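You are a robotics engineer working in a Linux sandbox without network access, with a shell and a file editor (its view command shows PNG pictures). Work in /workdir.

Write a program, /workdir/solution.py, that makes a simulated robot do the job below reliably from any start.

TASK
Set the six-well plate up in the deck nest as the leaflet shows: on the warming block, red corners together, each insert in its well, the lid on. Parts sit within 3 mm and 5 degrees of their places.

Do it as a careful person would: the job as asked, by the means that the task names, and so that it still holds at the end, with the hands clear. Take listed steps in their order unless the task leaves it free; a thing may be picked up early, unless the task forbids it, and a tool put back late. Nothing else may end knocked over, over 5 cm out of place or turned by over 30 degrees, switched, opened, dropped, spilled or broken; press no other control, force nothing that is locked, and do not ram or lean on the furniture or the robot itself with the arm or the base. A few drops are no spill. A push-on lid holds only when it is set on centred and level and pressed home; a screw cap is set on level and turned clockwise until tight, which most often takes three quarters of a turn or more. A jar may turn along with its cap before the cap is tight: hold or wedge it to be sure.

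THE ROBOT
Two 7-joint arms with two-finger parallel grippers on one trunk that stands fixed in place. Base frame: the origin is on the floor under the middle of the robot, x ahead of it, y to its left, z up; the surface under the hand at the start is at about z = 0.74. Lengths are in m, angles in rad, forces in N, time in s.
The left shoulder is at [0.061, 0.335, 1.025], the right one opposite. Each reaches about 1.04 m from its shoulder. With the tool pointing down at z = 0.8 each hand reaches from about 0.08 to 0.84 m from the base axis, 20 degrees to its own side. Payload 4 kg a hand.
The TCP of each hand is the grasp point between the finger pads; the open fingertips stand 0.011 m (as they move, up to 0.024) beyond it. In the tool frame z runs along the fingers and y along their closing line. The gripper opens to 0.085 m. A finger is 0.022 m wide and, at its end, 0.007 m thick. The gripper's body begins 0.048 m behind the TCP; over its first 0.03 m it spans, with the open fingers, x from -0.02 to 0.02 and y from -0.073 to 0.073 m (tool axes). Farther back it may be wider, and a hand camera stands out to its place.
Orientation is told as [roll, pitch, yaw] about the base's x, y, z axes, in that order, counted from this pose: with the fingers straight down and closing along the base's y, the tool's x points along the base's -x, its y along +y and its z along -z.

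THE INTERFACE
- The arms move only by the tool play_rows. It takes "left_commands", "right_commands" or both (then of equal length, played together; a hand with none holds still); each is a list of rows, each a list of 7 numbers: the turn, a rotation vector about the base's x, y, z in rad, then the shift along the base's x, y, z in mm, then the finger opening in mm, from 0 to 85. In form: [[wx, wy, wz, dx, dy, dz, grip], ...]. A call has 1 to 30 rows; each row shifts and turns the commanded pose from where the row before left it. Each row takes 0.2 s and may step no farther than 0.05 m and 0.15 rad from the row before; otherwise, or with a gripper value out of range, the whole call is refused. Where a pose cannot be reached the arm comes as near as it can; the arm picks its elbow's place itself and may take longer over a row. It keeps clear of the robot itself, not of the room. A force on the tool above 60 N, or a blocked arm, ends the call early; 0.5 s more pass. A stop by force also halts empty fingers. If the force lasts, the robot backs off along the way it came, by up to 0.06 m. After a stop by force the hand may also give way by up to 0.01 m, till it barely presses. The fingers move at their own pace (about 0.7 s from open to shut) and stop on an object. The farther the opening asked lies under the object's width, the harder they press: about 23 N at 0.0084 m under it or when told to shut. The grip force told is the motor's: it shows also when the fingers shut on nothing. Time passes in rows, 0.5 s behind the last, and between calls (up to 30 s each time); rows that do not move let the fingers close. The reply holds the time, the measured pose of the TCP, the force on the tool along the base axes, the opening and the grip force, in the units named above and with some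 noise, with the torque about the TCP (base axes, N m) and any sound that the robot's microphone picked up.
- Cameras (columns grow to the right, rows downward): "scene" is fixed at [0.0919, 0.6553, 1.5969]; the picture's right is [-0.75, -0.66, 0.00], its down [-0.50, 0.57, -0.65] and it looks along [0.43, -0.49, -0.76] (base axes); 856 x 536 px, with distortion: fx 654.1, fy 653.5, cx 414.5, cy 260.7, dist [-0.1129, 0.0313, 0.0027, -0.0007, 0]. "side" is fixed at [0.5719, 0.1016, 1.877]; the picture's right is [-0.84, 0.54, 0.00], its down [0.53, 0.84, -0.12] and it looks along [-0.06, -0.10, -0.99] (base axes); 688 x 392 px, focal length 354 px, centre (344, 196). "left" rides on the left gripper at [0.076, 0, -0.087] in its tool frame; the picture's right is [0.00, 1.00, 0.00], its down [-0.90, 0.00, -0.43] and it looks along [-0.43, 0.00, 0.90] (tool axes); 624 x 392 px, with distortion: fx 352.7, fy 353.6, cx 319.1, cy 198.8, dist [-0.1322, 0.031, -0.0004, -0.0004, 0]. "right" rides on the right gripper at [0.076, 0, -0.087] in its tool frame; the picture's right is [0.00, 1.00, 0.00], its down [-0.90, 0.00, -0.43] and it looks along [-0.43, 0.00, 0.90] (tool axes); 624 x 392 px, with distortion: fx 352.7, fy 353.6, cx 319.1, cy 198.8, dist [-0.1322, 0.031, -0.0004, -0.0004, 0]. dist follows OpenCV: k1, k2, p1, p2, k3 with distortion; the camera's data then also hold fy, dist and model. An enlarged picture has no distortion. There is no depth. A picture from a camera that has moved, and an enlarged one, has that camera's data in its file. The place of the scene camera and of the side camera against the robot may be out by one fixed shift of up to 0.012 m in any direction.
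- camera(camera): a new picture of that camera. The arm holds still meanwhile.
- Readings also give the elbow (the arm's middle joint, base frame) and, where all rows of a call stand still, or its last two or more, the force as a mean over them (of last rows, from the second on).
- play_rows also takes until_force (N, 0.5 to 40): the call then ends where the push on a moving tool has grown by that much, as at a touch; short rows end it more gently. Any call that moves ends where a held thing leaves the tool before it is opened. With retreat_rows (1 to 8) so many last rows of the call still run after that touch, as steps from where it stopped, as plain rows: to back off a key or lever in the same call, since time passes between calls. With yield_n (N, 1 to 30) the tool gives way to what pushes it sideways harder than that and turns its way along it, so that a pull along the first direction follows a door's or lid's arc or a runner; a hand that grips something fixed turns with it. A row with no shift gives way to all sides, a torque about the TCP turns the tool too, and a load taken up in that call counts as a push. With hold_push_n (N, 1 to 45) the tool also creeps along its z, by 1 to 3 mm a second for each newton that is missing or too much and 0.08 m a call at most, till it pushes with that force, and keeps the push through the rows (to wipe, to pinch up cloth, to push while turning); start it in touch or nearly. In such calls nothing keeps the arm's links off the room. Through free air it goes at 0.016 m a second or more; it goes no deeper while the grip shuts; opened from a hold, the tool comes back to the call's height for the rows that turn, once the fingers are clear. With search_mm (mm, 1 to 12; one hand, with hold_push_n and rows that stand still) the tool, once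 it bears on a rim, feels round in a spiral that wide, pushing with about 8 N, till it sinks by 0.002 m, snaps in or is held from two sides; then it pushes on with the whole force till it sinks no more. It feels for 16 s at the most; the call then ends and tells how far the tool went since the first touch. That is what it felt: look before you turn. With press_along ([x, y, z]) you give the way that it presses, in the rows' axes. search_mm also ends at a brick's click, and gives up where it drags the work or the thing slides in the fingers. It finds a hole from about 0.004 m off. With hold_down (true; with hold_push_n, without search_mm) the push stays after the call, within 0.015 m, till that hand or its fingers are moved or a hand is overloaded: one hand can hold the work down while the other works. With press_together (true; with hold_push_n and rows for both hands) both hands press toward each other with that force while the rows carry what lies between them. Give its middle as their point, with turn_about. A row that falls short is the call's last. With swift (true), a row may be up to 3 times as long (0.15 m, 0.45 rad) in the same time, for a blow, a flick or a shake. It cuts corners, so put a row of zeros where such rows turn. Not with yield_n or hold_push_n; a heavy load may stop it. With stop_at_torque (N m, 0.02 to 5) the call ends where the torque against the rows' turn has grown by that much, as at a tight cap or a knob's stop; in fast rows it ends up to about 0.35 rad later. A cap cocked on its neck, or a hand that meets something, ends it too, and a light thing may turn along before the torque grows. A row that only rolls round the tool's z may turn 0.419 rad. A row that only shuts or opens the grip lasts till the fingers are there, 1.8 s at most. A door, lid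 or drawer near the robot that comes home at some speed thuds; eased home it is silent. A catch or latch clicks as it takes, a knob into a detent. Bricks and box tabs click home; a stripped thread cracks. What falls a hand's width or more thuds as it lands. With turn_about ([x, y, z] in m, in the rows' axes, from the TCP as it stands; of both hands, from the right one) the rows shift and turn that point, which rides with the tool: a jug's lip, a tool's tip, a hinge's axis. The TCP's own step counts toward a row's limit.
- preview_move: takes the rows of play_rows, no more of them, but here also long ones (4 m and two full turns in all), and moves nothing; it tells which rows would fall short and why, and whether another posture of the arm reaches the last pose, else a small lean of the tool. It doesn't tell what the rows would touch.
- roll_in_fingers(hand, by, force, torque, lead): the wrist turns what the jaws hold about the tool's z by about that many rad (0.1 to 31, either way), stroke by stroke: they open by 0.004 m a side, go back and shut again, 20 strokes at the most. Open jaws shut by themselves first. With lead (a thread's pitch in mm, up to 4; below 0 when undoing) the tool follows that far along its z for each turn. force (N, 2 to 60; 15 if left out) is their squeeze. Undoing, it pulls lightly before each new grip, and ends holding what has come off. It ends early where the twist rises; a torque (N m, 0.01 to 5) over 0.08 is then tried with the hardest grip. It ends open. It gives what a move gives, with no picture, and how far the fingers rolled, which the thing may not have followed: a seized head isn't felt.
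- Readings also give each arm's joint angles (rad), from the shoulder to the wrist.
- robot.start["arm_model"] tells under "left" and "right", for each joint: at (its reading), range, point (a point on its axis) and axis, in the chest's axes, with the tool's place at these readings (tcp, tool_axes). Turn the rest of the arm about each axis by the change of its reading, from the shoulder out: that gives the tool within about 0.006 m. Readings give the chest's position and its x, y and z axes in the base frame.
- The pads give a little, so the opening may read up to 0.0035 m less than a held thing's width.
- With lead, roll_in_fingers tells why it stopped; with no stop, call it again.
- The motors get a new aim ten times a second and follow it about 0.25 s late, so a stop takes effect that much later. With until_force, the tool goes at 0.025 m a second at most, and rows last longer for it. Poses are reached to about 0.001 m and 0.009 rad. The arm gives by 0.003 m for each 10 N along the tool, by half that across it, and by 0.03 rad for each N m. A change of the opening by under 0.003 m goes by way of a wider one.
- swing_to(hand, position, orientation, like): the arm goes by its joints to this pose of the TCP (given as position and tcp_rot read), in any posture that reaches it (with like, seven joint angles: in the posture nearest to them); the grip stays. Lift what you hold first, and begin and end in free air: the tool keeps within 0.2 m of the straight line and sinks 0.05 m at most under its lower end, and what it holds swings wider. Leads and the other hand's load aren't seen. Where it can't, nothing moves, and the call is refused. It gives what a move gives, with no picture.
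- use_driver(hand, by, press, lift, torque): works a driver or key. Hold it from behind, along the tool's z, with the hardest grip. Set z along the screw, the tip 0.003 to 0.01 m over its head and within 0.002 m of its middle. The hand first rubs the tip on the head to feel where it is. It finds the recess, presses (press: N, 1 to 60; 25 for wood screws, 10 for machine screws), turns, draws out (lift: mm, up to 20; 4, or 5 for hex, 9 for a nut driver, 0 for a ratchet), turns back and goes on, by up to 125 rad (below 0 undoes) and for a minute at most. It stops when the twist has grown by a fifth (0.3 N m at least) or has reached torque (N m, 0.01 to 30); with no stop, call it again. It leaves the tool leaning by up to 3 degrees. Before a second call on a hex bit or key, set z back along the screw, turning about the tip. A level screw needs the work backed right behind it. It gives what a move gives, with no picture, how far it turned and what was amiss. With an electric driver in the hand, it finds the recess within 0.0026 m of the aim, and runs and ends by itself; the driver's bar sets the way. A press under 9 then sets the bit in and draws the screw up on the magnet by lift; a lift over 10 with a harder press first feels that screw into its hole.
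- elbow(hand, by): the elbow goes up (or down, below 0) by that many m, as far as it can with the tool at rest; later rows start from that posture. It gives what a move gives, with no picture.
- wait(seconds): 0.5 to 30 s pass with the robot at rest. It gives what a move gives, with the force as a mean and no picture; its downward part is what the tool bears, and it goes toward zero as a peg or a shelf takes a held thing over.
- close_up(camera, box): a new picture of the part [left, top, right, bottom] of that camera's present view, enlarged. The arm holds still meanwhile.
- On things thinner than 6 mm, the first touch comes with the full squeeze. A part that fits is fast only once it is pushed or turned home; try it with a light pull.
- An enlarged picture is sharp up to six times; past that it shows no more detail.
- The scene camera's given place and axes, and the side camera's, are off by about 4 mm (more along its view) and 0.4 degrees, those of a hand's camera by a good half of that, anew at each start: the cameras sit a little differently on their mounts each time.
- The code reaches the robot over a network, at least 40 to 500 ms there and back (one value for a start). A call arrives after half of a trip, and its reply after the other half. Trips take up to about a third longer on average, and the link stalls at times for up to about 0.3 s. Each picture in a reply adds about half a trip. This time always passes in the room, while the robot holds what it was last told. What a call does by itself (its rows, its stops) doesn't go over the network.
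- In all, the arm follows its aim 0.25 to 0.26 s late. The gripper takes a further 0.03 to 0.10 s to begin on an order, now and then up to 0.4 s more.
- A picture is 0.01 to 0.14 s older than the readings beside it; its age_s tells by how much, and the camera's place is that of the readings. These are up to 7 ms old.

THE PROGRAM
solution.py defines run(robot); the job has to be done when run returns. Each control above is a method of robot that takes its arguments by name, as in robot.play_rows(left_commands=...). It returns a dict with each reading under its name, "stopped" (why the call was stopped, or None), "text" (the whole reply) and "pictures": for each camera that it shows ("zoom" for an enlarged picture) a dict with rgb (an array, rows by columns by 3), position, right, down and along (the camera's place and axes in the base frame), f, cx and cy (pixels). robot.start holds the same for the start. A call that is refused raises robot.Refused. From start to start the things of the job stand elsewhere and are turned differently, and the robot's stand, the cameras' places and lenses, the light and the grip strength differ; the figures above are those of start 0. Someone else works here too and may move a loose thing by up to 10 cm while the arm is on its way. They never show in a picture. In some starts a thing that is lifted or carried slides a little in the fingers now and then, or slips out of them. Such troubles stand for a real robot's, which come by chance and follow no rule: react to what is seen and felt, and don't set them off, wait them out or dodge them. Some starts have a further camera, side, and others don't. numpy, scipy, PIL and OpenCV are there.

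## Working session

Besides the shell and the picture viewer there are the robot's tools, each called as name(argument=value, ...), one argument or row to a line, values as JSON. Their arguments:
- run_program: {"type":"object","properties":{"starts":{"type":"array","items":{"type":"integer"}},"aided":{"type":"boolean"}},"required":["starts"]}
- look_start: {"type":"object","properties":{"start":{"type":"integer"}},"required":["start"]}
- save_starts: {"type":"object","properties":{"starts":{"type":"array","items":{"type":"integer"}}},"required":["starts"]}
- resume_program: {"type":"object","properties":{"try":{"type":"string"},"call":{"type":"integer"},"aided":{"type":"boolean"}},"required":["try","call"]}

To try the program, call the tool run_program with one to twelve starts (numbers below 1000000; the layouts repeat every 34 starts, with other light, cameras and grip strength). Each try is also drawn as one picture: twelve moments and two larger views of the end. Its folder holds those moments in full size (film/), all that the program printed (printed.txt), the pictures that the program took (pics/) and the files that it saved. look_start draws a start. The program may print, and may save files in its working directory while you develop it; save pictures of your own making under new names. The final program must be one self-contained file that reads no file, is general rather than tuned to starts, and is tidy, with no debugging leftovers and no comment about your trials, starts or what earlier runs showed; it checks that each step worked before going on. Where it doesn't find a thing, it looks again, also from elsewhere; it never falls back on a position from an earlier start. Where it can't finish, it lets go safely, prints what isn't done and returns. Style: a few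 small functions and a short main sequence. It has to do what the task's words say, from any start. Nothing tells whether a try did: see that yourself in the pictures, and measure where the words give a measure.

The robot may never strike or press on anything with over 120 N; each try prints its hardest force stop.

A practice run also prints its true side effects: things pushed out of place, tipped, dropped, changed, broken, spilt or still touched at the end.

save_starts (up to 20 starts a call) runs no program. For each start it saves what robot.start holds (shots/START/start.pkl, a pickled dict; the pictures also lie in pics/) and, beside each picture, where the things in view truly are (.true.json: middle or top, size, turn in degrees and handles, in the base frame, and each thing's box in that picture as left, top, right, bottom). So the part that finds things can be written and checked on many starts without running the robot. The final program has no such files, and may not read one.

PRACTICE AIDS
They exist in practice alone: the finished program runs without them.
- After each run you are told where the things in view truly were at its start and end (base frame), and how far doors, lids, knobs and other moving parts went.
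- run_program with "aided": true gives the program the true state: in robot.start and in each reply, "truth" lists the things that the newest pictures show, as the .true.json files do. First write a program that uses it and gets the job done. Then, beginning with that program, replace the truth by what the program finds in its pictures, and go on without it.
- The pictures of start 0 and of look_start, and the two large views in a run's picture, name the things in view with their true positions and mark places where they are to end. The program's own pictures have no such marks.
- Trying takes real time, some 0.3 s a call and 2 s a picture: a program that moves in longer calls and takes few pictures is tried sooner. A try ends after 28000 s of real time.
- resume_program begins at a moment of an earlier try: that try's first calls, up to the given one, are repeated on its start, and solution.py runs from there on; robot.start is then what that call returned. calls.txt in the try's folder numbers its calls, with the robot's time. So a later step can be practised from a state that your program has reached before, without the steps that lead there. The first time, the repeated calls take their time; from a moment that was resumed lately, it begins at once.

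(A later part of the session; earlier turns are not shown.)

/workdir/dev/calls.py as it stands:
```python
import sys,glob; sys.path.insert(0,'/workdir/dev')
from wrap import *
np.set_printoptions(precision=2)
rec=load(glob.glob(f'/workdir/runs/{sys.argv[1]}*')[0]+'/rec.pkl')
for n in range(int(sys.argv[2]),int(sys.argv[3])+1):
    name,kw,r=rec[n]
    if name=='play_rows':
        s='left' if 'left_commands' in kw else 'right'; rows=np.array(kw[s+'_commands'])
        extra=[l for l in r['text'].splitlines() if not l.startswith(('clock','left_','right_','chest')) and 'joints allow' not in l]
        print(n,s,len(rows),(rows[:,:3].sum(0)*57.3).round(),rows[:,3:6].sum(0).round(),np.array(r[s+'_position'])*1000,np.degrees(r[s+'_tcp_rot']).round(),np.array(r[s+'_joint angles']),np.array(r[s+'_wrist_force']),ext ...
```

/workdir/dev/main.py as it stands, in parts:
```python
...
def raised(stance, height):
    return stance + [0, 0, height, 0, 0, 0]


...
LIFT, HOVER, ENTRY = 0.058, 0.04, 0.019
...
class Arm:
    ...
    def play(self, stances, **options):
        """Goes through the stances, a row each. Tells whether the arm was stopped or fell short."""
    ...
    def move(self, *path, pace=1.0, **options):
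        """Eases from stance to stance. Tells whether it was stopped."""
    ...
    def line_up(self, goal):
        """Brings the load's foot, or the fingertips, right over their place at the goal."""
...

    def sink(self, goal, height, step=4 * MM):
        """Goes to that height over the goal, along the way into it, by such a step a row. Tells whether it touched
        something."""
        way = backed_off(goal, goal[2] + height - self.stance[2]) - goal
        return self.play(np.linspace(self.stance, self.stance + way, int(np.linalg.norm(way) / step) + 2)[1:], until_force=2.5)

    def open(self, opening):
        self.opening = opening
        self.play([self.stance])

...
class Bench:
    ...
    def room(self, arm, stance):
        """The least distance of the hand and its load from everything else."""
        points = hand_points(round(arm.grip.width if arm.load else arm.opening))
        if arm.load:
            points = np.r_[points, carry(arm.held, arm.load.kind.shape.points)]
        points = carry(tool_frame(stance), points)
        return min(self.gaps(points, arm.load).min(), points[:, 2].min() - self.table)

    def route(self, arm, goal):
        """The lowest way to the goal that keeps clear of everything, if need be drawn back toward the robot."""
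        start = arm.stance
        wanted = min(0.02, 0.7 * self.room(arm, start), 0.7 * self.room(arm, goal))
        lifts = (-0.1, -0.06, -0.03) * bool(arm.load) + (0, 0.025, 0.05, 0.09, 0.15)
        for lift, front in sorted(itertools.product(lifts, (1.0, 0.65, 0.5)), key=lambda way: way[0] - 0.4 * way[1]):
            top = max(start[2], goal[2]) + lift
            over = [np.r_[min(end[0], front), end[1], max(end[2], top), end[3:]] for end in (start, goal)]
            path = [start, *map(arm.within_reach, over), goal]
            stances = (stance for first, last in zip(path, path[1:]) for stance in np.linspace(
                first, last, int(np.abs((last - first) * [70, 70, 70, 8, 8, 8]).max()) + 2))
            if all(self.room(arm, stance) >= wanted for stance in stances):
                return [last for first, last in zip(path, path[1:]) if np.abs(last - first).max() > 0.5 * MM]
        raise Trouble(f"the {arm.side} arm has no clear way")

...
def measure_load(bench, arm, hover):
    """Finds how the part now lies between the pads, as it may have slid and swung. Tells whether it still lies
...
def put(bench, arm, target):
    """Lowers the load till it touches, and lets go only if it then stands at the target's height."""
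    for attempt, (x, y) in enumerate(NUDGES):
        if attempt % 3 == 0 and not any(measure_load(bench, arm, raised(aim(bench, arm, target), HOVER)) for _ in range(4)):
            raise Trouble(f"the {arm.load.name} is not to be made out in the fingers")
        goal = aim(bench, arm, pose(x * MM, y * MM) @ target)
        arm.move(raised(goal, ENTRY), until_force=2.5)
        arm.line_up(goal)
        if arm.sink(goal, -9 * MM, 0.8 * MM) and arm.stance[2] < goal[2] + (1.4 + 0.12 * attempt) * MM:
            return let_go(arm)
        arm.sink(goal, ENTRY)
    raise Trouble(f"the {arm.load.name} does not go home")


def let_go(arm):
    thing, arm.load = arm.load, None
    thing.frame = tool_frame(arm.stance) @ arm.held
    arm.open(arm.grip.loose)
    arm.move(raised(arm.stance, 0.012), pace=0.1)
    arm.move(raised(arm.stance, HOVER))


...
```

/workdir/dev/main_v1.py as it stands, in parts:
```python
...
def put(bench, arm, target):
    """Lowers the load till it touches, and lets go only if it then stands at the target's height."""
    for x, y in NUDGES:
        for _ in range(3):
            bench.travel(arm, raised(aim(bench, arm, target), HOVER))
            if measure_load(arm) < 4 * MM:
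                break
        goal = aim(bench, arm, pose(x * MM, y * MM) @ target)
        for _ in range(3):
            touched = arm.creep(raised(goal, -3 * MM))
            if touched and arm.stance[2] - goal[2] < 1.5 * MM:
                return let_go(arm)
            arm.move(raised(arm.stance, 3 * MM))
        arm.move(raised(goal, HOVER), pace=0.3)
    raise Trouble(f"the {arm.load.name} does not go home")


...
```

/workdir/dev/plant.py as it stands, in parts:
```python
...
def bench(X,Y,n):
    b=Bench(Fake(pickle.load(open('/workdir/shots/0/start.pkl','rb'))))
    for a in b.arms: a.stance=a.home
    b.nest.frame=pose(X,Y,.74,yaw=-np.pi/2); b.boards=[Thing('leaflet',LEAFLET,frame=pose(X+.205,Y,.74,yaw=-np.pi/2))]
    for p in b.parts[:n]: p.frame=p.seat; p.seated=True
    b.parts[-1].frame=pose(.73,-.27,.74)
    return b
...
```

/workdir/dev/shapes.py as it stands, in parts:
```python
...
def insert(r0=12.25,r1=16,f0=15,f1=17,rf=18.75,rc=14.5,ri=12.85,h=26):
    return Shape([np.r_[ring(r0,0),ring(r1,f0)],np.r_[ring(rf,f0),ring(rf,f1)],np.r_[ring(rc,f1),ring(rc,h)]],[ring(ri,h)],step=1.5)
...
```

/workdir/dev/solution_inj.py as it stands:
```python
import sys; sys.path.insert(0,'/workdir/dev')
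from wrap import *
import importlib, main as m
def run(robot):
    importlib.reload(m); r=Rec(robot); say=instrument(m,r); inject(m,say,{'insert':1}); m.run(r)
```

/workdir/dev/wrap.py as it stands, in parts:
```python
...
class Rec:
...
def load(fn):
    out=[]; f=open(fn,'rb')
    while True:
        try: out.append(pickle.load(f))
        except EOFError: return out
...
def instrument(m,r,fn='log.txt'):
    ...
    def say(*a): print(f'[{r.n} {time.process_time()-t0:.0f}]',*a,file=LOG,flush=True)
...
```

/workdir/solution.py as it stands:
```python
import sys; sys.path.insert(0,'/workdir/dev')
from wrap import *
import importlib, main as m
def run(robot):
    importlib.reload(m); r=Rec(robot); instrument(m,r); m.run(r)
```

```bash
cd /workdir/dev; python lg.py 023 s | cut -c1-170; sed -n '/PLAN warming/,/PLAN plate/p' ../runs/023_start34/log.txt | cut -c1-170; for s in 48 49; do sed -n '/PLAN lid/,$p' ../runs/023_start$s/log.txt | cut -c1-170; done
```

```text
== 023_start34 blocked {'warming': [11.5, 12.0, 12.1, 13.9, 13.3], 'blue': [4.2], 'lid': [14.1]}
[345 98] PRINT The plate is set up.
== 023_start48 blocked {'yellow': [3.1, 2.9], 'green': [2.9, 2.8, 3.0], 'lid': [14.2, 14.6, 14.3]}
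[315 82] PRINT Trying again: the lid slipped out of the fingers.
[326 84]   search 3 1 1 0.58 0.58 (655.7,-183.8,745.3 y-112.6 t3.6) err[-0.4  0.7  1.1] t4
[335 98]   search 3 13 10 0.63 0.63 (655.8,-184.3,745.2 y-112.6 t3.5) err[-0.2  0.2  1.0] t4
[335 98] found lid (655.8,-184.3,745.2 y-112.6 t3.5) err[-0.2  0.2  1.0] t4
[382 108] PRINT The plate is set up.
== 023_start49 blocked {'warming': [13.9, 8.5, 11.4, 13.4], 'lid': [14.3]}
[111 38] PRINT Trying again: the plate is no longer where it was.
[122 40]   search 3 1 1 0.78 0.78 (584.9,380.3,739.4 y-40.8 t0.2) err[-0.1  0.3 -0.7] t0
[128 59]   search 2 13 10 0.81 0.81 (584.9,380.2,739.2 y-40.7 t0.3) err[-0.1  0.2 -0.9] t0
[128 59] found plate (584.8,380.2,739.3 y-40.7 t0.0) err[-0.2  0.2 -0.8] t0
[341 101] PRINT The plate is set up.
== 023_start50 blocked {}
warming[81 37]   load 0.73 shift 3.4 [0.9 2.5 0.0] gap 49.8 err[0.5 0.1 0.4] t0  t0.0)
[302 89] PRINT The plate is set up.
== 023_start51 blocked {'lid': [13.7, 14.1, 13.4]}
[116 43] PRINT Trying again: the blue insert is no longer where it was.
[129 64]   search 3 4 1 0.65 0.65 (505.3,-45.6,740.3 y-1.2 t0.4) err[0.3 0.5 0.2] t0
[138 85]   search 3 4 10 0.74 0.74 (504.9,-45.5,740.5 y-106.8 t0.3) err[-0.1  0.5  0.4] t0
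[138 85] found blue insert (505.0,-45.5,740.5 y-106.1 t0.0) err[-0.0  0.5  0.4] t0
[317 150] PLAN lid (702.4,-271.0,740.2 y8.5 t0.0) right cost RELAY
[389 165] PRINT The plate is set up.
== 023_start52 blocked {'warming': [3.4, 3.4]}
[305 90] PRINT The plate is set up.
[62 35] PLAN warming block (420.0,333.5,740.1 y98.2 t0.0) left cost 0.34 0.0 50 [420.0 333.5 764.0  -0.0  -0.0 278.2] -> (559.9,120.2,786.1 y-89.9 t0.0)
[65 35]   measure warming block 0.66 (419.6,333.9,740.1 y98.3 t0.0) d [-0.4  0.4 -0.0] err[-0.4 -0.1 -0.1] t0
[79 36]   load 0.75 shift 0.8 [-0.3  0.5  0.0] gap 50.0 err[-0.0  0.4 -0.9] t0  t0.1)
[85 36]   sink 4 touch [ 0.5  0.3 11.5  0.1  0.1 -0.1] [-0.8, 0.1, -3.2] [-0.03, -0.02, 0.02]
[89 36]   sink 1 touch [-0.1 -0.9 12.0 -0.2 -0.3 -0.1] [-0.5, 0.4, -3.4] [-0.01, 0.0, -0.04]
[97 36]   sink 5 touch [ 0.3 -0.2 12.1  0.1  0.1 -0.1] [-0.4, 0.2, -3.1] [-0.01, 0.03, -0.04]
[104 38]   load 0.76 shift 0.0 [0.0 0.0 0.0] gap 50.0 err[-0.3 -0.6 -0.6] t0  t0.0)
[107 38]   sink 1 touch [-1.6 -0.6 13.9 -0.2 -0.0 -0.1] [0.0, -0.2, -1.3] [-0.01, 0.01, -0.02]
[115 38]   sink 5 touch [ 0.3  0.9 13.3 -0.1 -0.0  0.1] [-1.0, -1.0, -1.6] [-0.03, 0.02, 0.04]
[122 38]   sink 4 touch [-0.1 -0.2 -0.1  0.2  0.3 -0.1] [0.4, 0.3, -2.7] [0.01, -0.02, -0.01]
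[125 38]   let go [560.3 119.2 863.8   0.2   0.2 269.9]
[128 38]   measure warming block 0.83 (559.7,119.5,786.1 y-90.1 t0.0) d [-0.2 -0.7 -0.0] err[-0.3 -0.5 -0.1] t0
[128 38]   seated [1, 0, 0, 0, 0, 0, 0, 0, 0]
[128 38] PLAN plate (603.5,406.4,740.1 y-43.4 t0.0) left cost 0.29 0.0 80.5 [603.5 406.4 760.3  -0.0  -0.0 316.6] -> (559.9,120.2,796.1 y-89.9 t0.0)
[304 81] PLAN lid (737.8,-297.5,740.0 y94.2 t0.0) right cost 0.65 0.0 14 [ 737.8 -297.5  798.1   -0.0   -0.0 -265.8] -> (610.1,-29.6,802.1 y-90.2 t0.0)
[307 82]   measure lid 0.84 (737.7,-297.2,740.0 y94.3 t0.0) d [-0.1  0.3 -0.0] err[-0.3 -0.2 -0.1] t0
[315 82] PRINT Trying again: the lid slipped out of the fingers.
[326 83]   lost []
[326 84]   search 3 1 1 0.58 0.58 (655.7,-183.8,745.3 y-112.6 t3.6) err[-0.4  0.7  1.1] t4
[335 98]   search 3 13 10 0.63 0.63 (655.8,-184.3,745.2 y-112.6 t3.5) err[-0.2  0.2  1.0] t4
[335 98] found lid (655.8,-184.3,745.2 y-112.6 t3.5) err[-0.2  0.2  1.0] t4
[335 98] PLAN lid (655.8,-184.3,745.2 y-112.6 t3.5) right cost 0.96 0.0 14 [ 655.7 -187.9  803.2    3.5   -0.1 -112.6] -> (610.1,-29.6,802.1 y-90.2 t0.0)
[338 99]   measure lid 0.56 (656.1,-184.5,745.2 y-112.6 t3.5) d [ 0.3 -0.1 -0.0] err[0.0 0.1 1.0] t4
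[348 103]   load 0.5 shift 0.4 [ 0.0  0.2 -0.3] gap 14.0 err[ 0.1 -0.4  0.2] t0  t0.3)
[352 103]   sink 2 touch [-0.2  0.1 14.2 -0.3 -0.1 -0.2] [0.9, 0.6, 0.7] [-0.06, 0.03, 0.0]
[358 103]   sink 3 touch [-0.5 -0.4 14.6  0.2 -0.1 -0.2] [-0.2, 0.4, 1.4] [-0.04, 0.05, 0.01]
[362 103]   sink 1 touch [-0.6 -0.3 14.3 -0.1 -0.1 -0.2] [-0.3, 0.4, 0.6] [0.1, 0.01, -0.04]
[369 107]   load 0.49 shift 0.6 [ 0.1  0.2 -0.3] gap 14.0 err[-0.4 -0.1 -0.0] t1  t0.2)
[375 107]   sink 4 touch [-0.8 -0.1  0.5 -0.1 -0.1  0.1] [-0.4, -0.4, 0.6] [-0.04, 0.04, -0.03]
[378 107]   let go [609.4 -29.2 912.0   0.5  -0.1 -90.1]
[381 107]   measure lid 0.68 (608.5,-30.0,802.1 y-90.1 t0.0) d [-1.6 -0.4  0.0] err[-0.5 -0.0 -0.1] t0
[381 108]   seated [1, 1, 1, 1, 1, 1, 1, 1, 1]
[382 108] PRINT The plate is set up.
[308 95] PLAN lid (617.1,-257.1,740.1 y70.4 t0.0) right cost 0.63 0.0 14 [ 617.1 -257.1  798.2   -0.0   -0.0 -109.6] -> (559.7,69.6,802.1 y-90.0 t0.0)
[312 95]   measure lid 0.84 (617.3,-257.1,740.1 y70.5 t0.0) d [ 0.3  0.0 -0.0] err[ 0.3 -0.1 -0.0] t0
[322 100]   load 0.47 shift 0.6 [ 0.1  0.2 -0.3] gap 13.9 err[ 0.0 -0.4  0.1] t0  t0.7)
[328 100]   sink 4 touch [ 1.5  0.8 14.3  0.1 -0.0  0.1] [-0.1, 0.3, 0.9] [-0.08, -0.03, 0.04]
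[334 100]   sink 3 touch [-0.0  0.6  0.1 -0.1 -0.0  0.1] [-0.1, 0.3, 0.5] [-0.06, 0.0, 0.03]
[337 100]   let go [560.1  70.1 912.3   0.4   0.0 -90.0]
[340 100]   measure lid 0.62 (559.5,70.2,802.1 y-90.0 t0.0) d [-0.2  0.6 -0.0] err[-0.5  0.2 -0.0] t0
[340 101]   seated [1, 1, 1, 1, 1, 1, 1, 1, 1]
[341 101] PRINT The plate is set up.
```

```bash
cd /workdir/dev && cat > solution_tap.py <<'EOF'
import sys; sys.path.insert(0,'/workdir/dev')
from wrap import *
import importlib, main as m
MM=.001
def run(robot):
    importlib.reload(m); r=Rec(robot); say=instrument(m,r)
    put=m.put
    def put2(bench,arm,target):
        if arm.load.kind is not m.PLATE and target[2,3]>bench.table+.02:
            m.measure_load(bench,arm,m.raised(m.aim(bench,arm,target),m.HOVER))
            for k in range(12):
                goal=m.aim(bench,arm,target); arm.move(m.raised(goal,m.ENTRY),until_force=2.5); arm.line_up(goal)
                out=[np.r_[(arm.stance-goal)[:2]*1000,np.degrees(arm.stance-goal)[3:]]]
                for j in range(4):
                    arm.sink(goal,-9*MM,.8*MM); out.append((arm.stance-goal)[:3]*1000)
                    if out[-1][2]<1.4: break
                say('TAP',arm.load.name,*out)
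                arm.sink(goal,m.ENTRY)
                if k%4==3: m.measure_load(bench,arm,m.raised(m.aim(bench,arm,target),m.HOVER))
        put(bench,arm,target)
    m.put=put2
    fp=m.find_parts
    def fp2(b): fp(b); b.parts=[p for p in b.parts if p.kind is not m.INSERT or setattr(p,'seated',True) or b.boards.append(p)]
    m.find_parts=fp2
    m.run(r)
EOF
cp solution_tap.py ../solution.py
```

```text
(no output)
```

run_program(
  starts=[34,49],
  aided=true,
)

```text
start 34: the program ran to its end; ended at 724 s after 393 calls; force stops 0; side effects: none; picture: runs/024_start34/film.png
truly, at the start (base frame, m): warming block middle [0.42, 0.334, 0.745], turned -82.0 degrees; six-well plate middle [0.604, 0.407, 0.75], turned -43.0 degrees; blue well insert middle [0.513, -0.095, 0.753], turned 131.0 degrees; yellow well insert middle [0.452, 0.092, 0.753], turned -159.0 degrees; green well insert middle [0.439, -0.26, 0.753], turned -6.0 degrees; green well insert middle [0.664, 0.03, 0.753], turned -92.0 degrees; blue well insert middle [0.439, 0.019, 0.753], turned -2.0 degrees; yellow well insert middle [0.571, -0.003, 0.753], turned 128.0 degrees; deep lid middle [0.668, -0.249, 0.764], turned 59.0 degrees; cracked shelf middle [0.574, -0.417, 0.757], turned -178.0 degrees
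truly, at the end (base frame, m): warming block middle [0.56, 0.12, 0.791], turned -90.0 degrees; six-well plate middle [0.56, 0.12, 0.806], turned -90.0 degrees; blue well insert middle [0.513, -0.095, 0.753], turned 131.0 degrees; yellow well insert middle [0.452, 0.092, 0.753], turned -159.0 degrees; green well insert middle [0.439, -0.26, 0.753], turned -6.0 degrees; green well insert middle [0.664, 0.03, 0.753], turned -92.0 degrees; blue well insert middle [0.439, 0.019, 0.753], turned -2.0 degrees; yellow well insert middle [0.571, -0.003, 0.753], turned 128.0 degrees; deep lid middle [0.561, 0.119, 0.826], turned 90.0 degrees; shelf middle [0.525, -0.621, 0.882], turned -90.0 degrees; new shelf middle [0.525, -0.621, 0.847], turned -90.0 degrees; shelf middle [0.525, -0.621, 0.812], turned -90.0 degrees; shelf middle [0.525, -0.621, 0.777], turned -90.0 degrees; cracked shelf middle [0.574, -0.417, 0.757], turned -178.0 degrees
393 The plate is set up.

start 49: the program ran to its end; ended at 820 s after 442 calls; force stops 0; side effects: none; picture: runs/024_start49/film.png
truly, at the start (base frame, m): warming block middle [0.338, 0.254, 0.745], turned -28.0 degrees; six-well plate middle [0.541, 0.322, 0.75], turned -41.0 degrees; blue well insert middle [0.65, -0.122, 0.753], turned 138.0 degrees; yellow well insert middle [0.378, -0.327, 0.753], turned 12.0 degrees; green well insert middle [0.682, 0.085, 0.753], turned -64.0 degrees; green well insert middle [0.384, -0.019, 0.753], turned -147.0 degrees; blue well insert middle [0.577, -0.097, 0.753], turned 37.0 degrees; yellow well insert middle [0.412, 0.087, 0.753], turned -37.0 degrees; deep lid middle [0.617, -0.257, 0.764], turned 70.0 degrees; cracked shelf middle [0.574, -0.467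, 0.757], turned -178.0 degrees; leaflet middle [0.853, 0.052, 0.873], turned -91.0 degrees
truly, at the end (base frame, m): warming block middle [0.56, 0.07, 0.791], turned -90.0 degrees; six-well plate middle [0.559, 0.07, 0.806], turned -90.0 degrees; blue well insert middle [0.65, -0.122, 0.753], turned 138.0 degrees; yellow well insert middle [0.378, -0.327, 0.753], turned 12.0 degrees; green well insert middle [0.682, 0.085, 0.753], turned -64.0 degrees; green well insert middle [0.384, -0.019, 0.753], turned -147.0 degrees; blue well insert middle [0.577, -0.097, 0.753], turned 37.0 degrees; yellow well insert middle [0.412, 0.087, 0.753], turned -37.0 degrees; deep lid middle [0.559, 0.07, 0.826], turned 90.0 degrees; shelf middle [0.525, -0.671, 0.882], turned -90.0 degrees; new shelf middle [0.525, -0.671, 0.847], turned -90.0 degrees; cracked shelf middle [0.574, -0.467, 0.757], turned -178.0 degrees; shelf middle [0.525, -0.671, 0.812], turned -90.0 degrees; shelf middle [0.525, -0.671, 0.777], turned -90.0 degrees
130 Trying again: the left arm has no clear way.
442 The plate is set up.
```

```bash
cd /workdir/runs && for d in 024*; do echo $d; grep -E "TAP| load |PRINT|measure (plate|warm|lid)" $d/log.txt | cut -c1-190; done
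```

```text
024_start34
[65 35]   measure warming block 0.69 (419.7,333.7,740.0 y98.4 t0.0) d [-0.2 -0.0 -0.0] err[-0.3 -0.3 -0.2] t0
[76 37]   load 0.79 shift 0.5 [-0.3  0.0 -0.3] gap 49.8 err[ 0.0 -0.3 -0.2] t0  t0.5)
[81 37] TAP warming block [-0.2 -0.2 -0.1 -0.0 -0.2] [-2.1 -0.5 14.5] [-1.7 -0.8 14.0] [-1.4 -0.1 13.2] [-1.6  0.2 13.5]
[84 37] TAP warming block [-0.1  0.1 -0.1 -0.0 -0.2] [-0.3 -0.9 -0.0]
[93 37] TAP warming block [ 0.6  0.3  0.0 -0.1 -0.0] [-0.0  0.4 -0.0]
[101 37] TAP warming block [ 0.2  0.6  0.0 -0.1 -0.1] [ 0.7  0.4 -0.1]
[108 39]   load 0.79 shift 0.4 [ 0.0  0.2 -0.3] gap 49.8 err[-0.1  0.2 -0.6] t0  t0.2)
[114 39] TAP warming block [ 0.3 -0.1 -0.2  0.1 -0.1] [-1.1  0.7 12.7] [-1.4  0.2 13.1] [-1.9  0.6 13.5] [-1.7  1.0 13.2]
[123 39] TAP warming block [ 0.1 -0.7 -0.2  0.1 -0.1] [ 0.5 -0.7 -0.1]
[130 39] TAP warming block [ 0.2  0.0 -0.2  0.1 -0.0] [ 1.0 -0.8 12.5] [ 0.3 -0.5 -0.2]
[135 39] TAP warming block [-0.0 -0.2  0.1 -0.2 -0.0] [ 0.8  0.4 -0.2]
[142 40]   load 0.78 shift 0.2 [ 0.0 -0.2  0.0] gap 49.8 err[-0.1 -0.2 -0.3] t0  t0.3)
[151 40] TAP warming block [ 0.7  0.3  0.1  0.3 -0.0] [ 0.9 -0.9  5.7] [ 0.9 -0.9  5.4] [ 1.0 -0.6  1.4]
[157 40] TAP warming block [-0.3  0.3  0.1  0.2 -0.0] [-0.6  0.4  0.5]
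[163 40] TAP warming block [ 0.3 -0.3  0.1  0.1 -0.0] [ 0.9 -1.2  2.5] [-0.0 -0.4 -0.2]
[170 40] TAP warming block [-0.5 -0.5  0.1  0.1 -0.0] [-0.1  0.3 -0.0]
[177 42]   load 0.76 shift 0.0 [0.0 0.0 0.0] gap 49.8 err[ 0.1 -0.0 -0.2] t0  t0.1)
[183 43]   load 0.77 shift 0.0 [0.0 0.0 0.0] gap 49.8 err[ 0.1 -0.6 -0.8] t0  t0.1)
[198 43]   measure warming block 0.8 (559.8,120.4,786.0 y-90.0 t0.0) d [ 0.0  0.2 -0.0] err[-0.2 -0.6 -0.2] t0
[201 44]   measure plate 0.82 (603.6,406.4,740.0 y-43.4 t0.0) d [ 0.1  0.1 -0.0] err[-0.4 -0.6 -0.1] t0
[211 47]   load 0.83 shift 1.2 [-0.7  0.5  0.0] gap 79.8 err[-0.1 -0.7 -0.9] t0  t0.2)
[229 48]   measure plate 0.8 (560.2,120.9,796.0 y-89.9 t0.0) d [ 0.4  0.6 -0.0] err[ 0.2 -0.1 -0.1] t0
[234 49]   measure lid 0.85 (667.8,-249.3,740.0 y59.1 t0.0) d [ 0.1 -0.3 -0.0] err[-0.2 -0.3 -0.1] t0
[245 53]   load 0.44 shift 0.4 [ 0.0  0.2 -0.3] gap 14.0 err[-0.1  0.2 -0.6] t0  t0.2)
[249 53] TAP lid [ 0.6  0.2 -0.2 -0.0 -0.1] [-0.2  0.9 -0.2]
[257 53] TAP lid [ 0.4  0.2 -0.2  0.1 -0.2] [ 1.6  1.3 13.8] [ 0.7  1.2 13.8] [ 0.7  1.2 13.8] [ 1.7  1.4 13.8]
[260 53] TAP lid [-0.1 -0.5  0.2 -0.2 -0.1] [-0.1 -0.7  0.4]
[265 53] TAP lid [ 0.1 -0.2 -0.2  0.1 -0.1] [-0.8  0.7 -0.2]
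[272 57]   load 0.46 shift 0.0 [0.0 0.0 0.0] gap 14.0 err[ 0.2 -0.2 -0.3] t0  t0.2)
[275 57] TAP lid [ 0.7 -0.2  0.2  0.3 -0.2] [ 1.4 -1.0  0.3]
[284 57] TAP lid [ 0.5  0.3 -0.1 -0.1 -0.1] [-0.0  1.6 13.7] [-0.2  1.3 13.7] [-1.3  0.5 13.5] [-0.0  0.7 -0.0]
[288 57] TAP lid [-0.2 -0.5  0.2  0.1 -0.2] [ 1.2 -1.1  0.1]
[292 57] TAP lid [-0.1  0.3 -0.2 -0.3 -0.1] [-0.6  0.4 -0.1]
[299 61]   load 0.44 shift 0.0 [0.0 0.0 0.0] gap 14.0 err[0.4 0.0 0.0] t0  t0.4)
[305 61] TAP lid [ 0.1 -0.1  0.1  0.1 -0.1] [ 1.4  0.5 -0.0]
[308 61] TAP lid [ 0.4  0.1  0.1  0.1 -0.1] [-0.6  0.6 -0.2]
[315 61] TAP lid [ 0.5  0.1  0.1  0.1 -0.1] [-0.0  0.4 13.5] [ 1.3  0.7 -0.2]
[320 61] TAP lid [-0.2 -0.3  0.1 -0.0 -0.2] [-0.8  0.4 12.9] [-0.2 -0.0 -0.2]
[327 65]   load 0.43 shift 0.2 [ 0.0  0.0 -0.3] gap 14.0 err[-0.1 -0.4  0.2] t0  t0.2)
[333 70]   load 0.44 shift 0.0 [0.0 0.0 0.0] gap 14.0 err[ 0.3 -0.5  0.2] t1  t0.4)
[356 74]   load 0.43 shift 0.0 [0.0 0.0 0.0] gap 14.0 err[-0.0 -0.0 -0.5] t0  t0.3)
[375 77]   load 0.43 shift 0.0 [0.0 0.0 0.0] gap 14.0 err[-0.4 -0.5  0.1] t0  t0.1)
[392 78]   measure lid 0.61 (561.1,119.4,802.0 y-90.2 t0.0) d [ 0.9 -1.5 -0.0] err[ 0.1  0.4 -0.1] t0
[393 78] PRINT The plate is set up.
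024_start49
[65 36]   measure warming block 0.61 (338.7,253.9,739.9 y151.9 t0.0) d [ 0.2  0.2 -0.0] err[ 0.7 -0.1 -0.3] t0
[77 38]   load 0.75 shift 0.6 [0.5 0.0 0.3] gap 50.2 err[ 0.2 -0.4 -0.3] t0  t0.3)
[83 38] TAP warming block [-0.1  0.5 -0.3 -0.2 -0.1] [0.6 0.6 0.2]
[88 38] TAP warming block [ 0.0 -0.4 -0.2 -0.0 -0.2] [-0.7 -0.7  0.2]
[95 38] TAP warming block [ 0.5 -0.2 -0.2 -0.0 -0.2] [0.6 0.4 0.1]
[102 38] TAP warming block [ 0.3 -0.2 -0.2  0.2 -0.2] [ 0.5 -1.2 13.3] [ 0.0 -1.0  8.0] [ 0.2 -0.7  6.0] [ 0.6 -0.7  5.7]
[109 39]   load 0.75 shift 0.0 [0.0 0.0 0.0] gap 50.2 err[ 0.4 -0.3 -0.7] t0  t0.3)
[112 39] TAP warming block [ 0.0  0.1  0.2  0.2 -0.0] [-0.4 -0.4  0.4]
[116 39] TAP warming block [-0.1 -0.0 -0.3  0.1 -0.1] [-0.6 -0.3  0.0]
[121 39] TAP warming block [ 0.4 -0.5  0.2  0.3 -0.0] [0.3 0.2 0.4]
[129 39] TAP warming block [ 0.0  0.5 -0.0  0.2  0.2] [0.2 0.6 7.0] [0.3 0.7 0.1]
[130 40] PRINT Trying again: the left arm has no clear way.
[148 42]   measure lid 0.58 (617.1,-257.3,739.9 y70.4 t0.0) d [ 0.0 -0.2 -0.0] err[ 0.1 -0.3 -0.2] t0
[160 59]   measure warming block 0.7 (435.0,-129.2,739.8 y-90.1 t0.0) d [ 0.2 -0.2 -0.0] err[-0.0 -0.2 -0.4] t0
[173 60]   load 0.8 shift 0.6 [ 0.1 -0.2 -0.3] gap 49.9 err[ 0.5 -0.6 -0.3] t0  t0.6)
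[180 60] TAP warming block [-0.7  0.2 -0.1 -0.2 -0.1] [-0.6  0.6 12.8] [-0.5 -0.1  0.7]
[185 60] TAP warming block [-0.3 -0.3  0.0  0.1 -0.1] [ 0.5 -0.7  0.4]
[194 60] TAP warming block [ 0.0  0.6  0.0  0.1 -0.1] [0.7 0.5 5.5] [0.1 0.6 3.9] [-0.1  0.6  4.0] [0.1 0.5 3.4]
[198 61] TAP warming block [ 0.1 -0.2  0.0  0.1 -0.1] [ 0.2 -0.9  0.3]
[205 62]   load 0.81 shift 0.0 [0.0 0.0 0.0] gap 49.9 err[-0.4 -0.3 -0.5] t0  t0.2)
[211 62] TAP warming block [ 0.1  0.2  0.0 -0.1 -0.3] [ 0.1 -0.0  0.4]
[215 62] TAP warming block [-0.3 -0.4  0.0 -0.1  0.2] [-0.3 -0.1  0.5]
[221 62] TAP warming block [-0.1 -0.2  0.0 -0.0 -0.2] [ 0.7  0.5 12.8] [ 0.2  0.5 12.1] [-0.4  0.3  0.2]
[225 62] TAP warming block [-0.2  0.2  0.0 -0.0  0.2] [-0.4 -0.6  0.3]
[232 63]   load 0.81 shift 0.0 [0.0 0.0 0.0] gap 49.9 err[-0.3  0.0 -0.5] t0  t0.1)
[236 63] TAP warming block [ 0.3 -0.3 -0.1  0.2  0.2] [ 0.6 -0.5  0.4]
[240 63] TAP warming block [ 0.1 -0.2 -0.1  0.2  0.2] [-0.2 -0.4  0.2]
[249 63] TAP warming block [-0.3 -0.6  0.1 -0.3  0.2] [ 0.1 -0.3  0.6]
[255 63] TAP warming block [ 0.1  0.4 -0.1  0.2  0.2] [-0.1  0.6 13.0] [-0.5  0.3  0.2]
[262 65]   load 0.81 shift 0.0 [0.0 0.0 0.0] gap 49.9 err[-0.2 -0.1 -0.0] t1  t0.4)
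[268 66]   load 0.83 shift 0.0 [0.0 0.0 0.0] gap 49.9 err[0.1 0.3 0.1] t0  t0.1)
[286 66]   measure warming block 0.78 (559.8,69.8,785.9 y-89.8 t0.0) d [-0.1 -0.4  0.0] err[-0.2 -0.2 -0.3] t0
[290 67]   measure plate 0.81 (541.5,321.9,739.9 y-41.5 t0.0) d [ 0.2 -0.2 -0.0] err[ 0.5 -0.1 -0.2] t0
[299 70]   load 0.81 shift 1.7 [-0.7  0.8 -0.3] gap 79.9 err[-0.2  0.4 -0.5] t0  t0.3)
[310 70]   measure plate 0.77 (559.7,69.9,795.9 y-89.8 t0.0) d [-0.2 -0.3 -0.0] err[-0.3 -0.1 -0.2] t0
[314 71]   measure lid 0.83 (617.2,-257.2,739.9 y70.6 t0.0) d [ 0.0 -0.1 -0.0] err[ 0.2 -0.2 -0.2] t0
[328 75]   load 0.49 shift 0.6 [-0.3  0.2  0.0] gap 14.2 err[ 0.3 -0.3  0.2] t0  t0.2)
[334 76] TAP lid [0.4 0.4 0.2 0.2 0.1] [ 1.1  0.4 -0.0]
[341 76] TAP lid [-0.6  0.5 -0.2 -0.0  0.1] [-0.1  0.4 -0.2]
[348 76] TAP lid [0.0 0.4 0.0 0.1 0.1] [ 1.3 -0.2 13.6] [ 1.3 -0.2 13.6] [ 1.4 -0.2 13.5] [ 1.3 -0.2 13.5]
[357 76] TAP lid [-0.1  0.4  0.0  0.1  0.1] [ 1.0  0.4 13.8] [ 0.3  0.8 -0.1]
[364 80]   load 0.49 shift 0.0 [0.0 0.0 0.0] gap 14.2 err[-0.3 -0.1 -0.7] t0  t0.3)
[368 80] TAP lid [-0.1  0.6 -0.1  0.2  0.1] [ 0.2  0.1 -0.3]
[374 80] TAP lid [ 0.0  0.3 -0.1  0.2  0.1] [ 0.5  1.1 13.0] [ 0.9  0.9 -0.2]
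[379 80] TAP lid [-0.1  0.1  0.1 -0.3  0.1] [-1.3  0.2  0.1]
[385 80] TAP lid [ 0.5  0.1 -0.2  0.1  0.1] [ 0.8  0.2 -0.3]
[392 84]   load 0.49 shift 0.0 [0.0 0.0 0.0] gap 14.2 err[-0.3 -0.4 -0.1] t0  t0.0)
[394 84] TAP lid [ 0.1 -0.2  0.0 -0.0  0.0] [-1.0 -0.3 -0.1]
[405 84] TAP lid [-0.6  0.3  0.0 -0.0  0.0] [-0.2  1.3 13.8] [-0.2  1.3 13.8] [-0.3  1.3 13.7] [-0.4  1.3 13.7]
[408 84] TAP lid [ 0.3 -0.1  0.0 -0.0  0.0] [ 0.3 -0.0 -0.2]
[416 84] TAP lid [ 0.0 -0.7  0.0 -0.0  0.0] [ 0.2 -0.2 -0.2]
[423 88]   load 0.51 shift 0.0 [0.0 0.0 0.0] gap 14.2 err[-0.2 -0.1 -0.5] t0  t0.0)
[429 93]   load 0.49 shift 0.0 [0.0 0.0 0.0] gap 14.2 err[ 0.2 -0.4  0.0] t0  t0.0)
[441 93]   measure lid 0.62 (559.4,70.1,801.9 y-89.8 t0.0) d [-0.3  0.2 -0.0] err[ 0.4  0.1 -0.2] t0
[442 94] PRINT The plate is set up.
```

```bash
cd /workdir/dev && python calls.py 024_start49 126 133 | cut -c1-260; python - <<'EOF'
s=open('main.py').read()
def sub(a,b,n=1):
    global s
    assert s.count(a)==n,(s.count(a),a)
    s=s.replace(a,b)
sub('''        if arm.sink(goal, -9 * MM, 0.8 * MM) and arm.stance[2] < goal[2] + (1.4 + 0.12 * attempt) * MM:
            return let_go(arm)
        arm.sink(goal, ENTRY)
''','''        for _ in range(3):
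            if arm.sink(goal, -9 * MM, 0.8 * MM) and arm.stance[2] < goal[2] + (1.4 + 0.12 * attempt) * MM:
                return let_go(arm)
        arm.sink(goal, ENTRY, force=15)
''')
sub('''    """Lowers the load till it touches, and lets go only if it then stands at the target's height."""''',
    '''    """Lowers the load by light touches, and lets go only once it stands at the target's height."""''')
sub("def sink(self, goal, height, step=4 * MM):","def sink(self, goal, height, step=4 * MM, force=2.5):")
sub('''        return self.play(np.linspace(self.stance, self.stance + way, int(np.linalg.norm(way) / step) + 2)[1:], until_force=2.5)''',
'''        stances = np.linspace(self.stance, self.stance + way, int(np.linalg.norm(way) / step) + 2)
        return self.play(stances[1:], until_force=force)''')
sub("        wanted = min(0.02, 0.7 * self.room(arm, start), 0.7 * self.room(arm, goal))\n",
    "        tightest = min(self.room(arm, start), self.room(arm, goal))\n        wanted = min(0.02, 0.7 * tightest, tightest - MM)\n")
open('main.py','w').write(s)
EOF
```

```text
126 left 1 [0.00 0.00 0.00] [-0.00  1.00  0.00] [559.20  69.80 828.00] [ 0.00 -0.00 90.00] [ 0.39  0.82 -0.17  1.35  0.15  0.98  0.98] [-0.40  0.60 -1.60] []
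127 left 1 [0.00 0.00 0.00] [1.00 1.00 0.00] [559.90  71.30 828.20] [ 0.00 -0.00 90.00] [ 0.38  0.82 -0.17  1.35  0.15  0.98  0.98] [ 0.20  0.60 -2.40] []
128 left 30 [0.00 0.00 0.00] [ -0.00  -0.00 -24.00] [560.10  71.40 817.10] [ 0.00 -0.00 90.00] [ 0.38  0.84 -0.17  1.36  0.15  0.96  0.98] [ 0.50 -0.50 -2.80] ["stopped in row 15 (left hand): the force on the tool changed by as much as was asked; the commanded
129 left 21 [0.00 0.00 0.00] [ -0.00  -0.00 -16.00] [560.20  71.50 810.20] [ 0.00 -0.00 90.00] [ 0.38  0.85 -0.17  1.37  0.16  0.94  0.98] [-0.40 -0.60 -1.40] ["stopped in row 13 (left hand): the force on the tool changed by as much as was asked; the commanded
130 left 5 [0.00 0.00 0.00] [ 0.00  0.00 19.00] [560.60  72.00 823.00] [ 0.00 -0.00 90.00] [ 0.38  0.83 -0.17  1.36  0.16  0.97  0.98] [ 0.20 -0.20 -2.30] ["stopped in row 5 (left hand): the force on the tool changed by as much as was asked; the commanded pose
131 left 5 [0.00 0.00 0.00] [ 0.00  0.00 40.00] [560.50  71.00 863.70] [ 0.00 -0.00 90.00] [ 0.38  0.78 -0.18  1.32  0.15  1.07  0.99] [-0.10  0.10 -2.40] []
132 left 17 [ 0.00 -0.00  0.00] [-126.00 -200.00  -60.00] [ 434.80 -127.10  802.40] [-0.00 -0.00 90.00] [ 0.80  0.91 -0.17  1.25  0.17  0.99  0.57] [ 0.10 -1.20 -2.40] []
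133 left 30 [0.00 0.00 0.00] [  0.00   0.00 -44.00] [ 434.90 -128.70  764.60] [-0.00 -0.00 90.00] [ 0.81  0.97 -0.16  1.27  0.18  0.92  0.56] [ 0.90 -0.60 -2.40] ["stopped in row 28 (left hand): the force on the tool changed by as much as was asked; the comman
```

```bash
cd /workdir/dev && sed "s/{'insert':1}/{'insert':0.7,'lid':1},0.5,5/" solution_inj.py > ../solution.py
```

```text
(no output)
```

run_program(
  starts=[39,44,46],
  aided=true,
)

```text
start 39: the program ran to its end; ended at 1532 s after 637 calls; force stops 0; side effects: none; picture: runs/025_start39/film.png
truly, at the start (base frame, m): warming block middle [0.616, 0.214, 0.745], turned 110.0 degrees; six-well plate middle [0.758, 0.221, 0.75], turned -69.0 degrees; blue well insert middle [0.414, -0.113, 0.753], turned -23.0 degrees; yellow well insert middle [0.488, 0.103, 0.753], turned -150.0 degrees; green well insert middle [0.587, -0.396, 0.753], turned -119.0 degrees; green well insert middle [0.782, -0.155, 0.753], turned 57.0 degrees; blue well insert middle [0.681, -0.169, 0.753], turned 52.0 degrees; yellow well insert middle [0.528, -0.073, 0.753], turned -4.0 degrees; deep lid middle [0.8, -0.033, 0.764], turned -86.0 degrees; cracked shelf middle [0.674, -0.517, 0.757], turned -178.0 degrees
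truly, at the end (base frame, m): warming block middle [0.66, 0.021, 0.791], turned 90.0 degrees; six-well plate middle [0.659, 0.02, 0.806], turned -90.0 degrees; blue well insert middle [0.639, 0.021, 0.814], turned -25.0 degrees; yellow well insert middle [0.64, -0.019, 0.814], turned -4.0 degrees; green well insert middle [0.641, 0.059, 0.814], turned 2.0 degrees; green well insert middle [0.679, -0.019, 0.814], turned -81.0 degrees; blue well insert middle [0.679, 0.06, 0.814], turned 22.0 degrees; yellow well insert middle [0.679, 0.022, 0.814], turned -108.0 degrees; deep lid middle [0.659, 0.02, 0.826], turned -90.0 degrees; shelf middle [0.625, -0.721, 0.882], turned -90.0 degrees; cracked shelf middle [0.674, -0.517, 0.757], turned -178.0 degrees; new shelf middle [0.625, -0.721, 0.847], turned -90.0 degrees; shelf middle [0.625, -0.721, 0.812], turned -90.0 degrees; shelf middle [0.625, -0.721, 0.777], turned -90.0 degrees
151 Trying again: the blue insert slipped out of the fingers.
210 Trying again: the yellow insert slipped out of the fingers.
300 Trying again: the yellow insert is no longer where it was.
333 Trying again: the yellow insert slipped out of the fingers.
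431 Trying again: the yellow insert slipped out of the fingers.
493 Trying again: the green insert slipped out of the fingers.
551 Trying again: the green insert slipped out of the fingers.
637 The plate is set up.

start 44: the program ran to its end; ended at 2334 s after 795 calls; force stops 0; side effects: none; picture: runs/025_start44/film.png
truly, at the start (base frame, m): warming block middle [0.359, 0.268, 0.745], turned -27.0 degrees; six-well plate middle [0.695, 0.409, 0.75], turned -5.0 degrees; blue well insert middle [0.327, -0.16, 0.753], turned -120.0 degrees; yellow well insert middle [0.405, -0.11, 0.753], turned -47.0 degrees; green well insert middle [0.686, 0.042, 0.753], turned -126.0 degrees; green well insert middle [0.443, 0.036, 0.753], turned 17.0 degrees; blue well insert middle [0.534, -0.291, 0.753], turned -117.0 degrees; yellow well insert middle [0.602, -0.265, 0.753], turned -130.0 degrees; deep lid middle [0.631, -0.148, 0.764], turned 26.0 degrees; cracked shelf middle [0.574, -0.467, 0.757], turned -178.0 degrees; shelf middle [0.525, -0.671, 0.882], turned -90.0 degrees; new shelf middle [0.525, -0.671, 0.847], turned -90.0 degrees
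truly, at the end (base frame, m): warming block middle [0.559, 0.071, 0.791], turned -90.0 degrees; six-well plate middle [0.559, 0.071, 0.806], turned -90.0 degrees; blue well insert middle [0.539, 0.071, 0.814], turned 123.0 degrees; yellow well insert middle [0.539, 0.033, 0.814], turned -63.0 degrees; green well insert middle [0.578, 0.032, 0.814], turned 126.0 degrees; green well insert middle [0.539, 0.111, 0.814], turned 110.0 degrees; blue well insert middle [0.579, 0.111, 0.814], turned -117.0 degrees; yellow well insert middle [0.578, 0.07, 0.814], turned 91.0 degrees; deep lid middle [0.525, -0.051, 0.798], turned 86.0 degrees; shelf middle [0.525, -0.671, 0.882], turned -90.0 degrees; new shelf middle [0.525, -0.671, 0.847], turned -90.0 degrees; cracked shelf middle [0.574, -0.467, 0.757], turned -178.0 degrees; shelf middle [0.525, -0.671, 0.812], turned -90.0 degrees; shelf middle [0.525, -0.671, 0.777], turned -90.0 degrees
65 Trying again: the warming block is no longer where it was.
177 Trying again: the blue insert slipped out of the fingers.
243 Trying again: the yellow insert slipped out of the fingers.
399 Trying again: the green insert slipped out of the fingers.
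432 Trying again: the right arm was stopped on its way.
490 Trying again: the green insert slipped out of the fingers.
543 Trying again: the lid slipped out of the fingers.
640 Trying again: the lid is not to be seen.
717 Trying again: the lid is not to be seen.
794 Trying again: the lid is not to be seen.
795 Not in place: lid

start 46: the program ran to its end; ended at 1088 s after 417 calls; force stops 0; side effects: none; picture: runs/025_start46/film.png
truly, at the start (base frame, m): warming block middle [0.428, 0.08, 0.745], turned -8.0 degrees; six-well plate middle [0.631, 0.196, 0.75], turned 13.0 degrees; blue well insert middle [0.512, -0.345, 0.753], turned 163.0 degrees; yellow well insert middle [0.694, -0.28, 0.753], turned -39.0 degrees; green well insert middle [0.752, -0.081, 0.753], turned -149.0 degrees; green well insert middle [0.626, -0.198, 0.753], turned 54.0 degrees; blue well insert middle [0.427, -0.107, 0.753], turned 77.0 degrees; yellow well insert middle [0.508, -0.023, 0.753], turned -179.0 degrees; deep lid middle [0.644, -0.42, 0.764], turned -162.0 degrees; cracked shelf middle [0.624, -0.617, 0.757], turned -178.0 degrees
truly, at the end (base frame, m): warming block middle [0.609, -0.08, 0.791], turned -90.0 degrees; six-well plate middle [0.61, -0.08, 0.806], turned -90.0 degrees; blue well insert middle [0.59, -0.08, 0.814], turned 93.0 degrees; yellow well insert middle [0.694, -0.28, 0.753], turned -39.0 degrees; green well insert middle [0.752, -0.081, 0.753], turned -149.0 degrees; green well insert middle [0.626, -0.198, 0.753], turned 54.0 degrees; blue well insert middle [0.631, -0.041, 0.814], turned -87.0 degrees; yellow well insert middle [-0.074, -0.178, 0.059], turned 9.0 degrees; deep lid middle [0.644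, -0.42, 0.764], turned -162.0 degrees; cracked shelf middle [0.624, -0.617, 0.757], turned -178.0 degrees; shelf middle [0.575, -0.821, 0.882], turned -90.0 degrees; new shelf middle [0.575, -0.821, 0.847], turned -90.0 degrees; shelf middle [0.575, -0.821, 0.812], turned -90.0 degrees
128 Trying again: the blue insert slipped out of the fingers.
267 Trying again: the yellow insert slipped out of the fingers.
324 Trying again: the yellow insert is not to be seen.
370 Trying again: the yellow insert is not to be seen.
416 Trying again: the yellow insert is not to be seen.
417 Not in place: yellow insert, yellow insert, green insert, green insert, lid
```

```bash
cd /workdir/dev; python lg.py 025 | cut -c1-150 | head -120
```

```text
== 025_start39 blocked {'lid': [13.6]}
[150 51] DROPPED blue insert [ 585.7  -12.8  889.3   -0.3   -0.1 -129.9]
[151 51] PRINT Trying again: the blue insert slipped out of the fingers.
[171 85] found blue insert (558.2,-30.6,740.2 y120.9 t0.0) err[0.2 0.4 0.1] t0
[209 93] DROPPED yellow insert [651.4  17.9 899.3   0.2  -0.0  44.0]
[210 93] PRINT Trying again: the yellow insert slipped out of the fingers.
[221 94]   measure yellow insert 0.35 (487.6,107.7,740.1 y1.2 t0.0) d [-0.7  5.1 -0.0] err[-1.4 -1.3  0.0] t0
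[259 165] found yellow insert (378.2,39.8,738.9 y119.7 t0.0) err[ 0.2 -0.2 -1.2] t0
[300 171] PRINT Trying again: the yellow insert is no longer where it was.
[320 204] found yellow insert (488.7,109.1,739.8 y-60.0 t0.0) err[-0.3  0.1 -0.3] t0
[332 205] DROPPED yellow insert [614.0   4.5 896.5   0.1   0.2  71.0]
[333 205] PRINT Trying again: the yellow insert slipped out of the fingers.
[353 239] found yellow insert (469.8,145.2,762.0 y-174.3 t114.4) err[-0.1  0.2 -1.3] t114
[353 241] PLAN yellow insert (469.8,145.2,762.0 y-174.3 t114.4) right cost 0.69 0 37.6 [ 488.3  149.9  773.5    0.8   15.3 -161.8] -> (497.8,93.8,753.
[388 270] found yellow insert (496.3,95.0,751.7 y-42.6 t72.0) err[ 0.0 -0.4 -0.3] t72
[388 270] PLAN yellow insert (496.3,95.0,751.7 y-42.6 t72.0) right cost 3.51 0 37.6 [519.0  86.9 772.8  12.0  27.1  -9.9] -> (510.0,70.0,740.1 y-42.6 
[423 300] found yellow insert (509.2,69.6,739.9 y60.0 t0.0) err[ 0.2 -0.4 -0.2] t0
[431 302] PRINT Trying again: the yellow insert slipped out of the fingers.
[451 329] found yellow insert (536.8,51.3,739.7 y-179.9 t0.0) err[-0.2  0.3 -0.4] t0
[492 344] DROPPED green insert [ 667.0  -28.4  905.2  -12.0  -12.1 -223.8]
[493 344] PRINT Trying again: the green insert slipped out of the fingers.
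[513 367] found green insert (676.4,-38.8,816.4 y70.6 t0.0) err[0.4 0.2 0.3] t0
[540 374] PLAN green insert (586.8,-396.3,740.1 y3.8 t0.0) r RELAY
[550 374] DROPPED green insert [ 547.8 -141.4  842.5   -0.1   -0.0 -176.3]
[551 374] PRINT Trying again: the green insert slipped out of the fingers.
[571 398] found green insert (550.1,-151.2,740.2 y2.4 t0.0) err[ 0.1 -0.2  0.1] t0
lid[620 411]   load 0.53 shift 5.4 [-1.2  4.0 -0.3] gap 44.0 err[-0.1 -0.2 -0.2] t0  t0.3)
[637 416] PRINT The plate is set up.
== 025_start44 blocked {}
[65 35]   measure warming block 0.08 None d None 
[65 35] PRINT Trying again: the warming block is no longer where it was.
[85 51] found warming block (300.9,341.7,739.4 y-24.5 t0.0) err[-0.1 -0.3 -0.8] t0
[176 64] DROPPED blue insert [ 494.4   24.9  891.1   -0.0    0.2 -120.4]
[177 64] PRINT Trying again: the blue insert slipped out of the fingers.
[199 94] found blue insert (310.2,-26.2,739.6 y-15.9 t0.0) err[ 0.2 -0.2 -0.5] t0
[242 99] DROPPED yellow insert [ 571.3    5.1  891.1    0.1    0.1 -163.3]
[243 99] PRINT Trying again: the yellow insert slipped out of the fingers.
[295 165] found yellow insert (338.1,-54.2,751.4 y170.4 t72.2) err[-0.3  0.3 -0.6] t72
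[295 167] PLAN yellow insert (338.1,-54.2,751.4 y170.4 t72.2) right cost 1.17 0 37.6 [317.0 -39.4 771.5 -21.7 -28.7 -22.1] -> (385.0,-30.0,740.0 y170.
[326 199] found yellow insert (384.4,-32.1,739.2 y-129.2 t0.0) err[ 0.4 -0.1 -0.9] t0
[398 211] DROPPED green insert [609.9  41.4 891.1   0.2  -0.2  71.8]
[399 211] PRINT Trying again: the green insert slipped out of the fingers.
[419 242] found green insert (701.2,12.6,740.3 y1.7 t0.0) err[ 0.2 -0.4  0.2] t0
[432 263] PRINT Trying again: the right arm was stopped on its way.
[455 289] found green insert (536.0,-80.1,740.1 y-177.0 t0.0) err[ 0.0 -0.1  0.0] t0
green[469 294]   load 0.63 shift 3.4 [-1.1 -1.5 -1.1] gap 27.8 err[ 0.8 -0.7 -1.1] t0  t1.1)
[489 299] DROPPED green insert [511.9  92.6 896.2   0.2  -0.0 -40.7]
[490 299] PRINT Trying again: the green insert slipped out of the fingers.
[510 316] found green insert (399.6,-17.4,739.5 y-118.9 t0.0) err[-0.4 -0.4 -0.6] t0
[542 321] DROPPED lid [556.5  36.3 920.3  -0.0   0.0 -97.9]
[543 321] PRINT Trying again: the lid slipped out of the fingers.
[640 580] PRINT Trying again: the lid is not to be seen.
[717 776] PRINT Trying again: the lid is not to be seen.
[794 976] PRINT Trying again: the lid is not to be seen.
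[795 977] PRINT Not in place: lid
== 025_start46 blocked {}
[127 43] DROPPED blue insert [586.9 -40.6 893.2   0.1   0.2  88.9]
[128 43] PRINT Trying again: the blue insert slipped out of the fingers.
[140 45]   measure yellow insert 0.18 None d None 
[140 46]   lost ['yellow insert']
[149 76] found blue insert (492.1,-45.6,751.8 y-140.9 t72.1) err[ 0.2 -0.4 -0.3] t72
[168 110] found yellow insert (490.7,-0.6,739.1 y-175.4 t0.0) err[-0.3  0.4 -1.0] t0
[168 112] PLAN blue insert (492.1,-45.6,751.8 y-140.9 t72.1) left cost 0.97 0 37.6 [469.0 -57.0 771.9  13.5 -32.6  26.0] -> (460.0,-80.0,740.1 y-140.9
[207 144] found blue insert (459.5,-79.3,740.2 y119.3 t0.0) err[ 0.5 -0.3  0.1] t0
[266 152] DROPPED yellow insert [ 562.4  -51.3  890.1   -0.0    0.0 -127.5]
[267 152] PRINT Trying again: the yellow insert slipped out of the fingers.
[324 212] PRINT Trying again: the yellow insert is not to be seen.
[370 257] PRINT Trying again: the yellow insert is not to be seen.
[416 301] PRINT Trying again: the yellow insert is not to be seen.
[417 301] PRINT Not in place: yellow insert, yellow insert, green insert, green insert, lid
```

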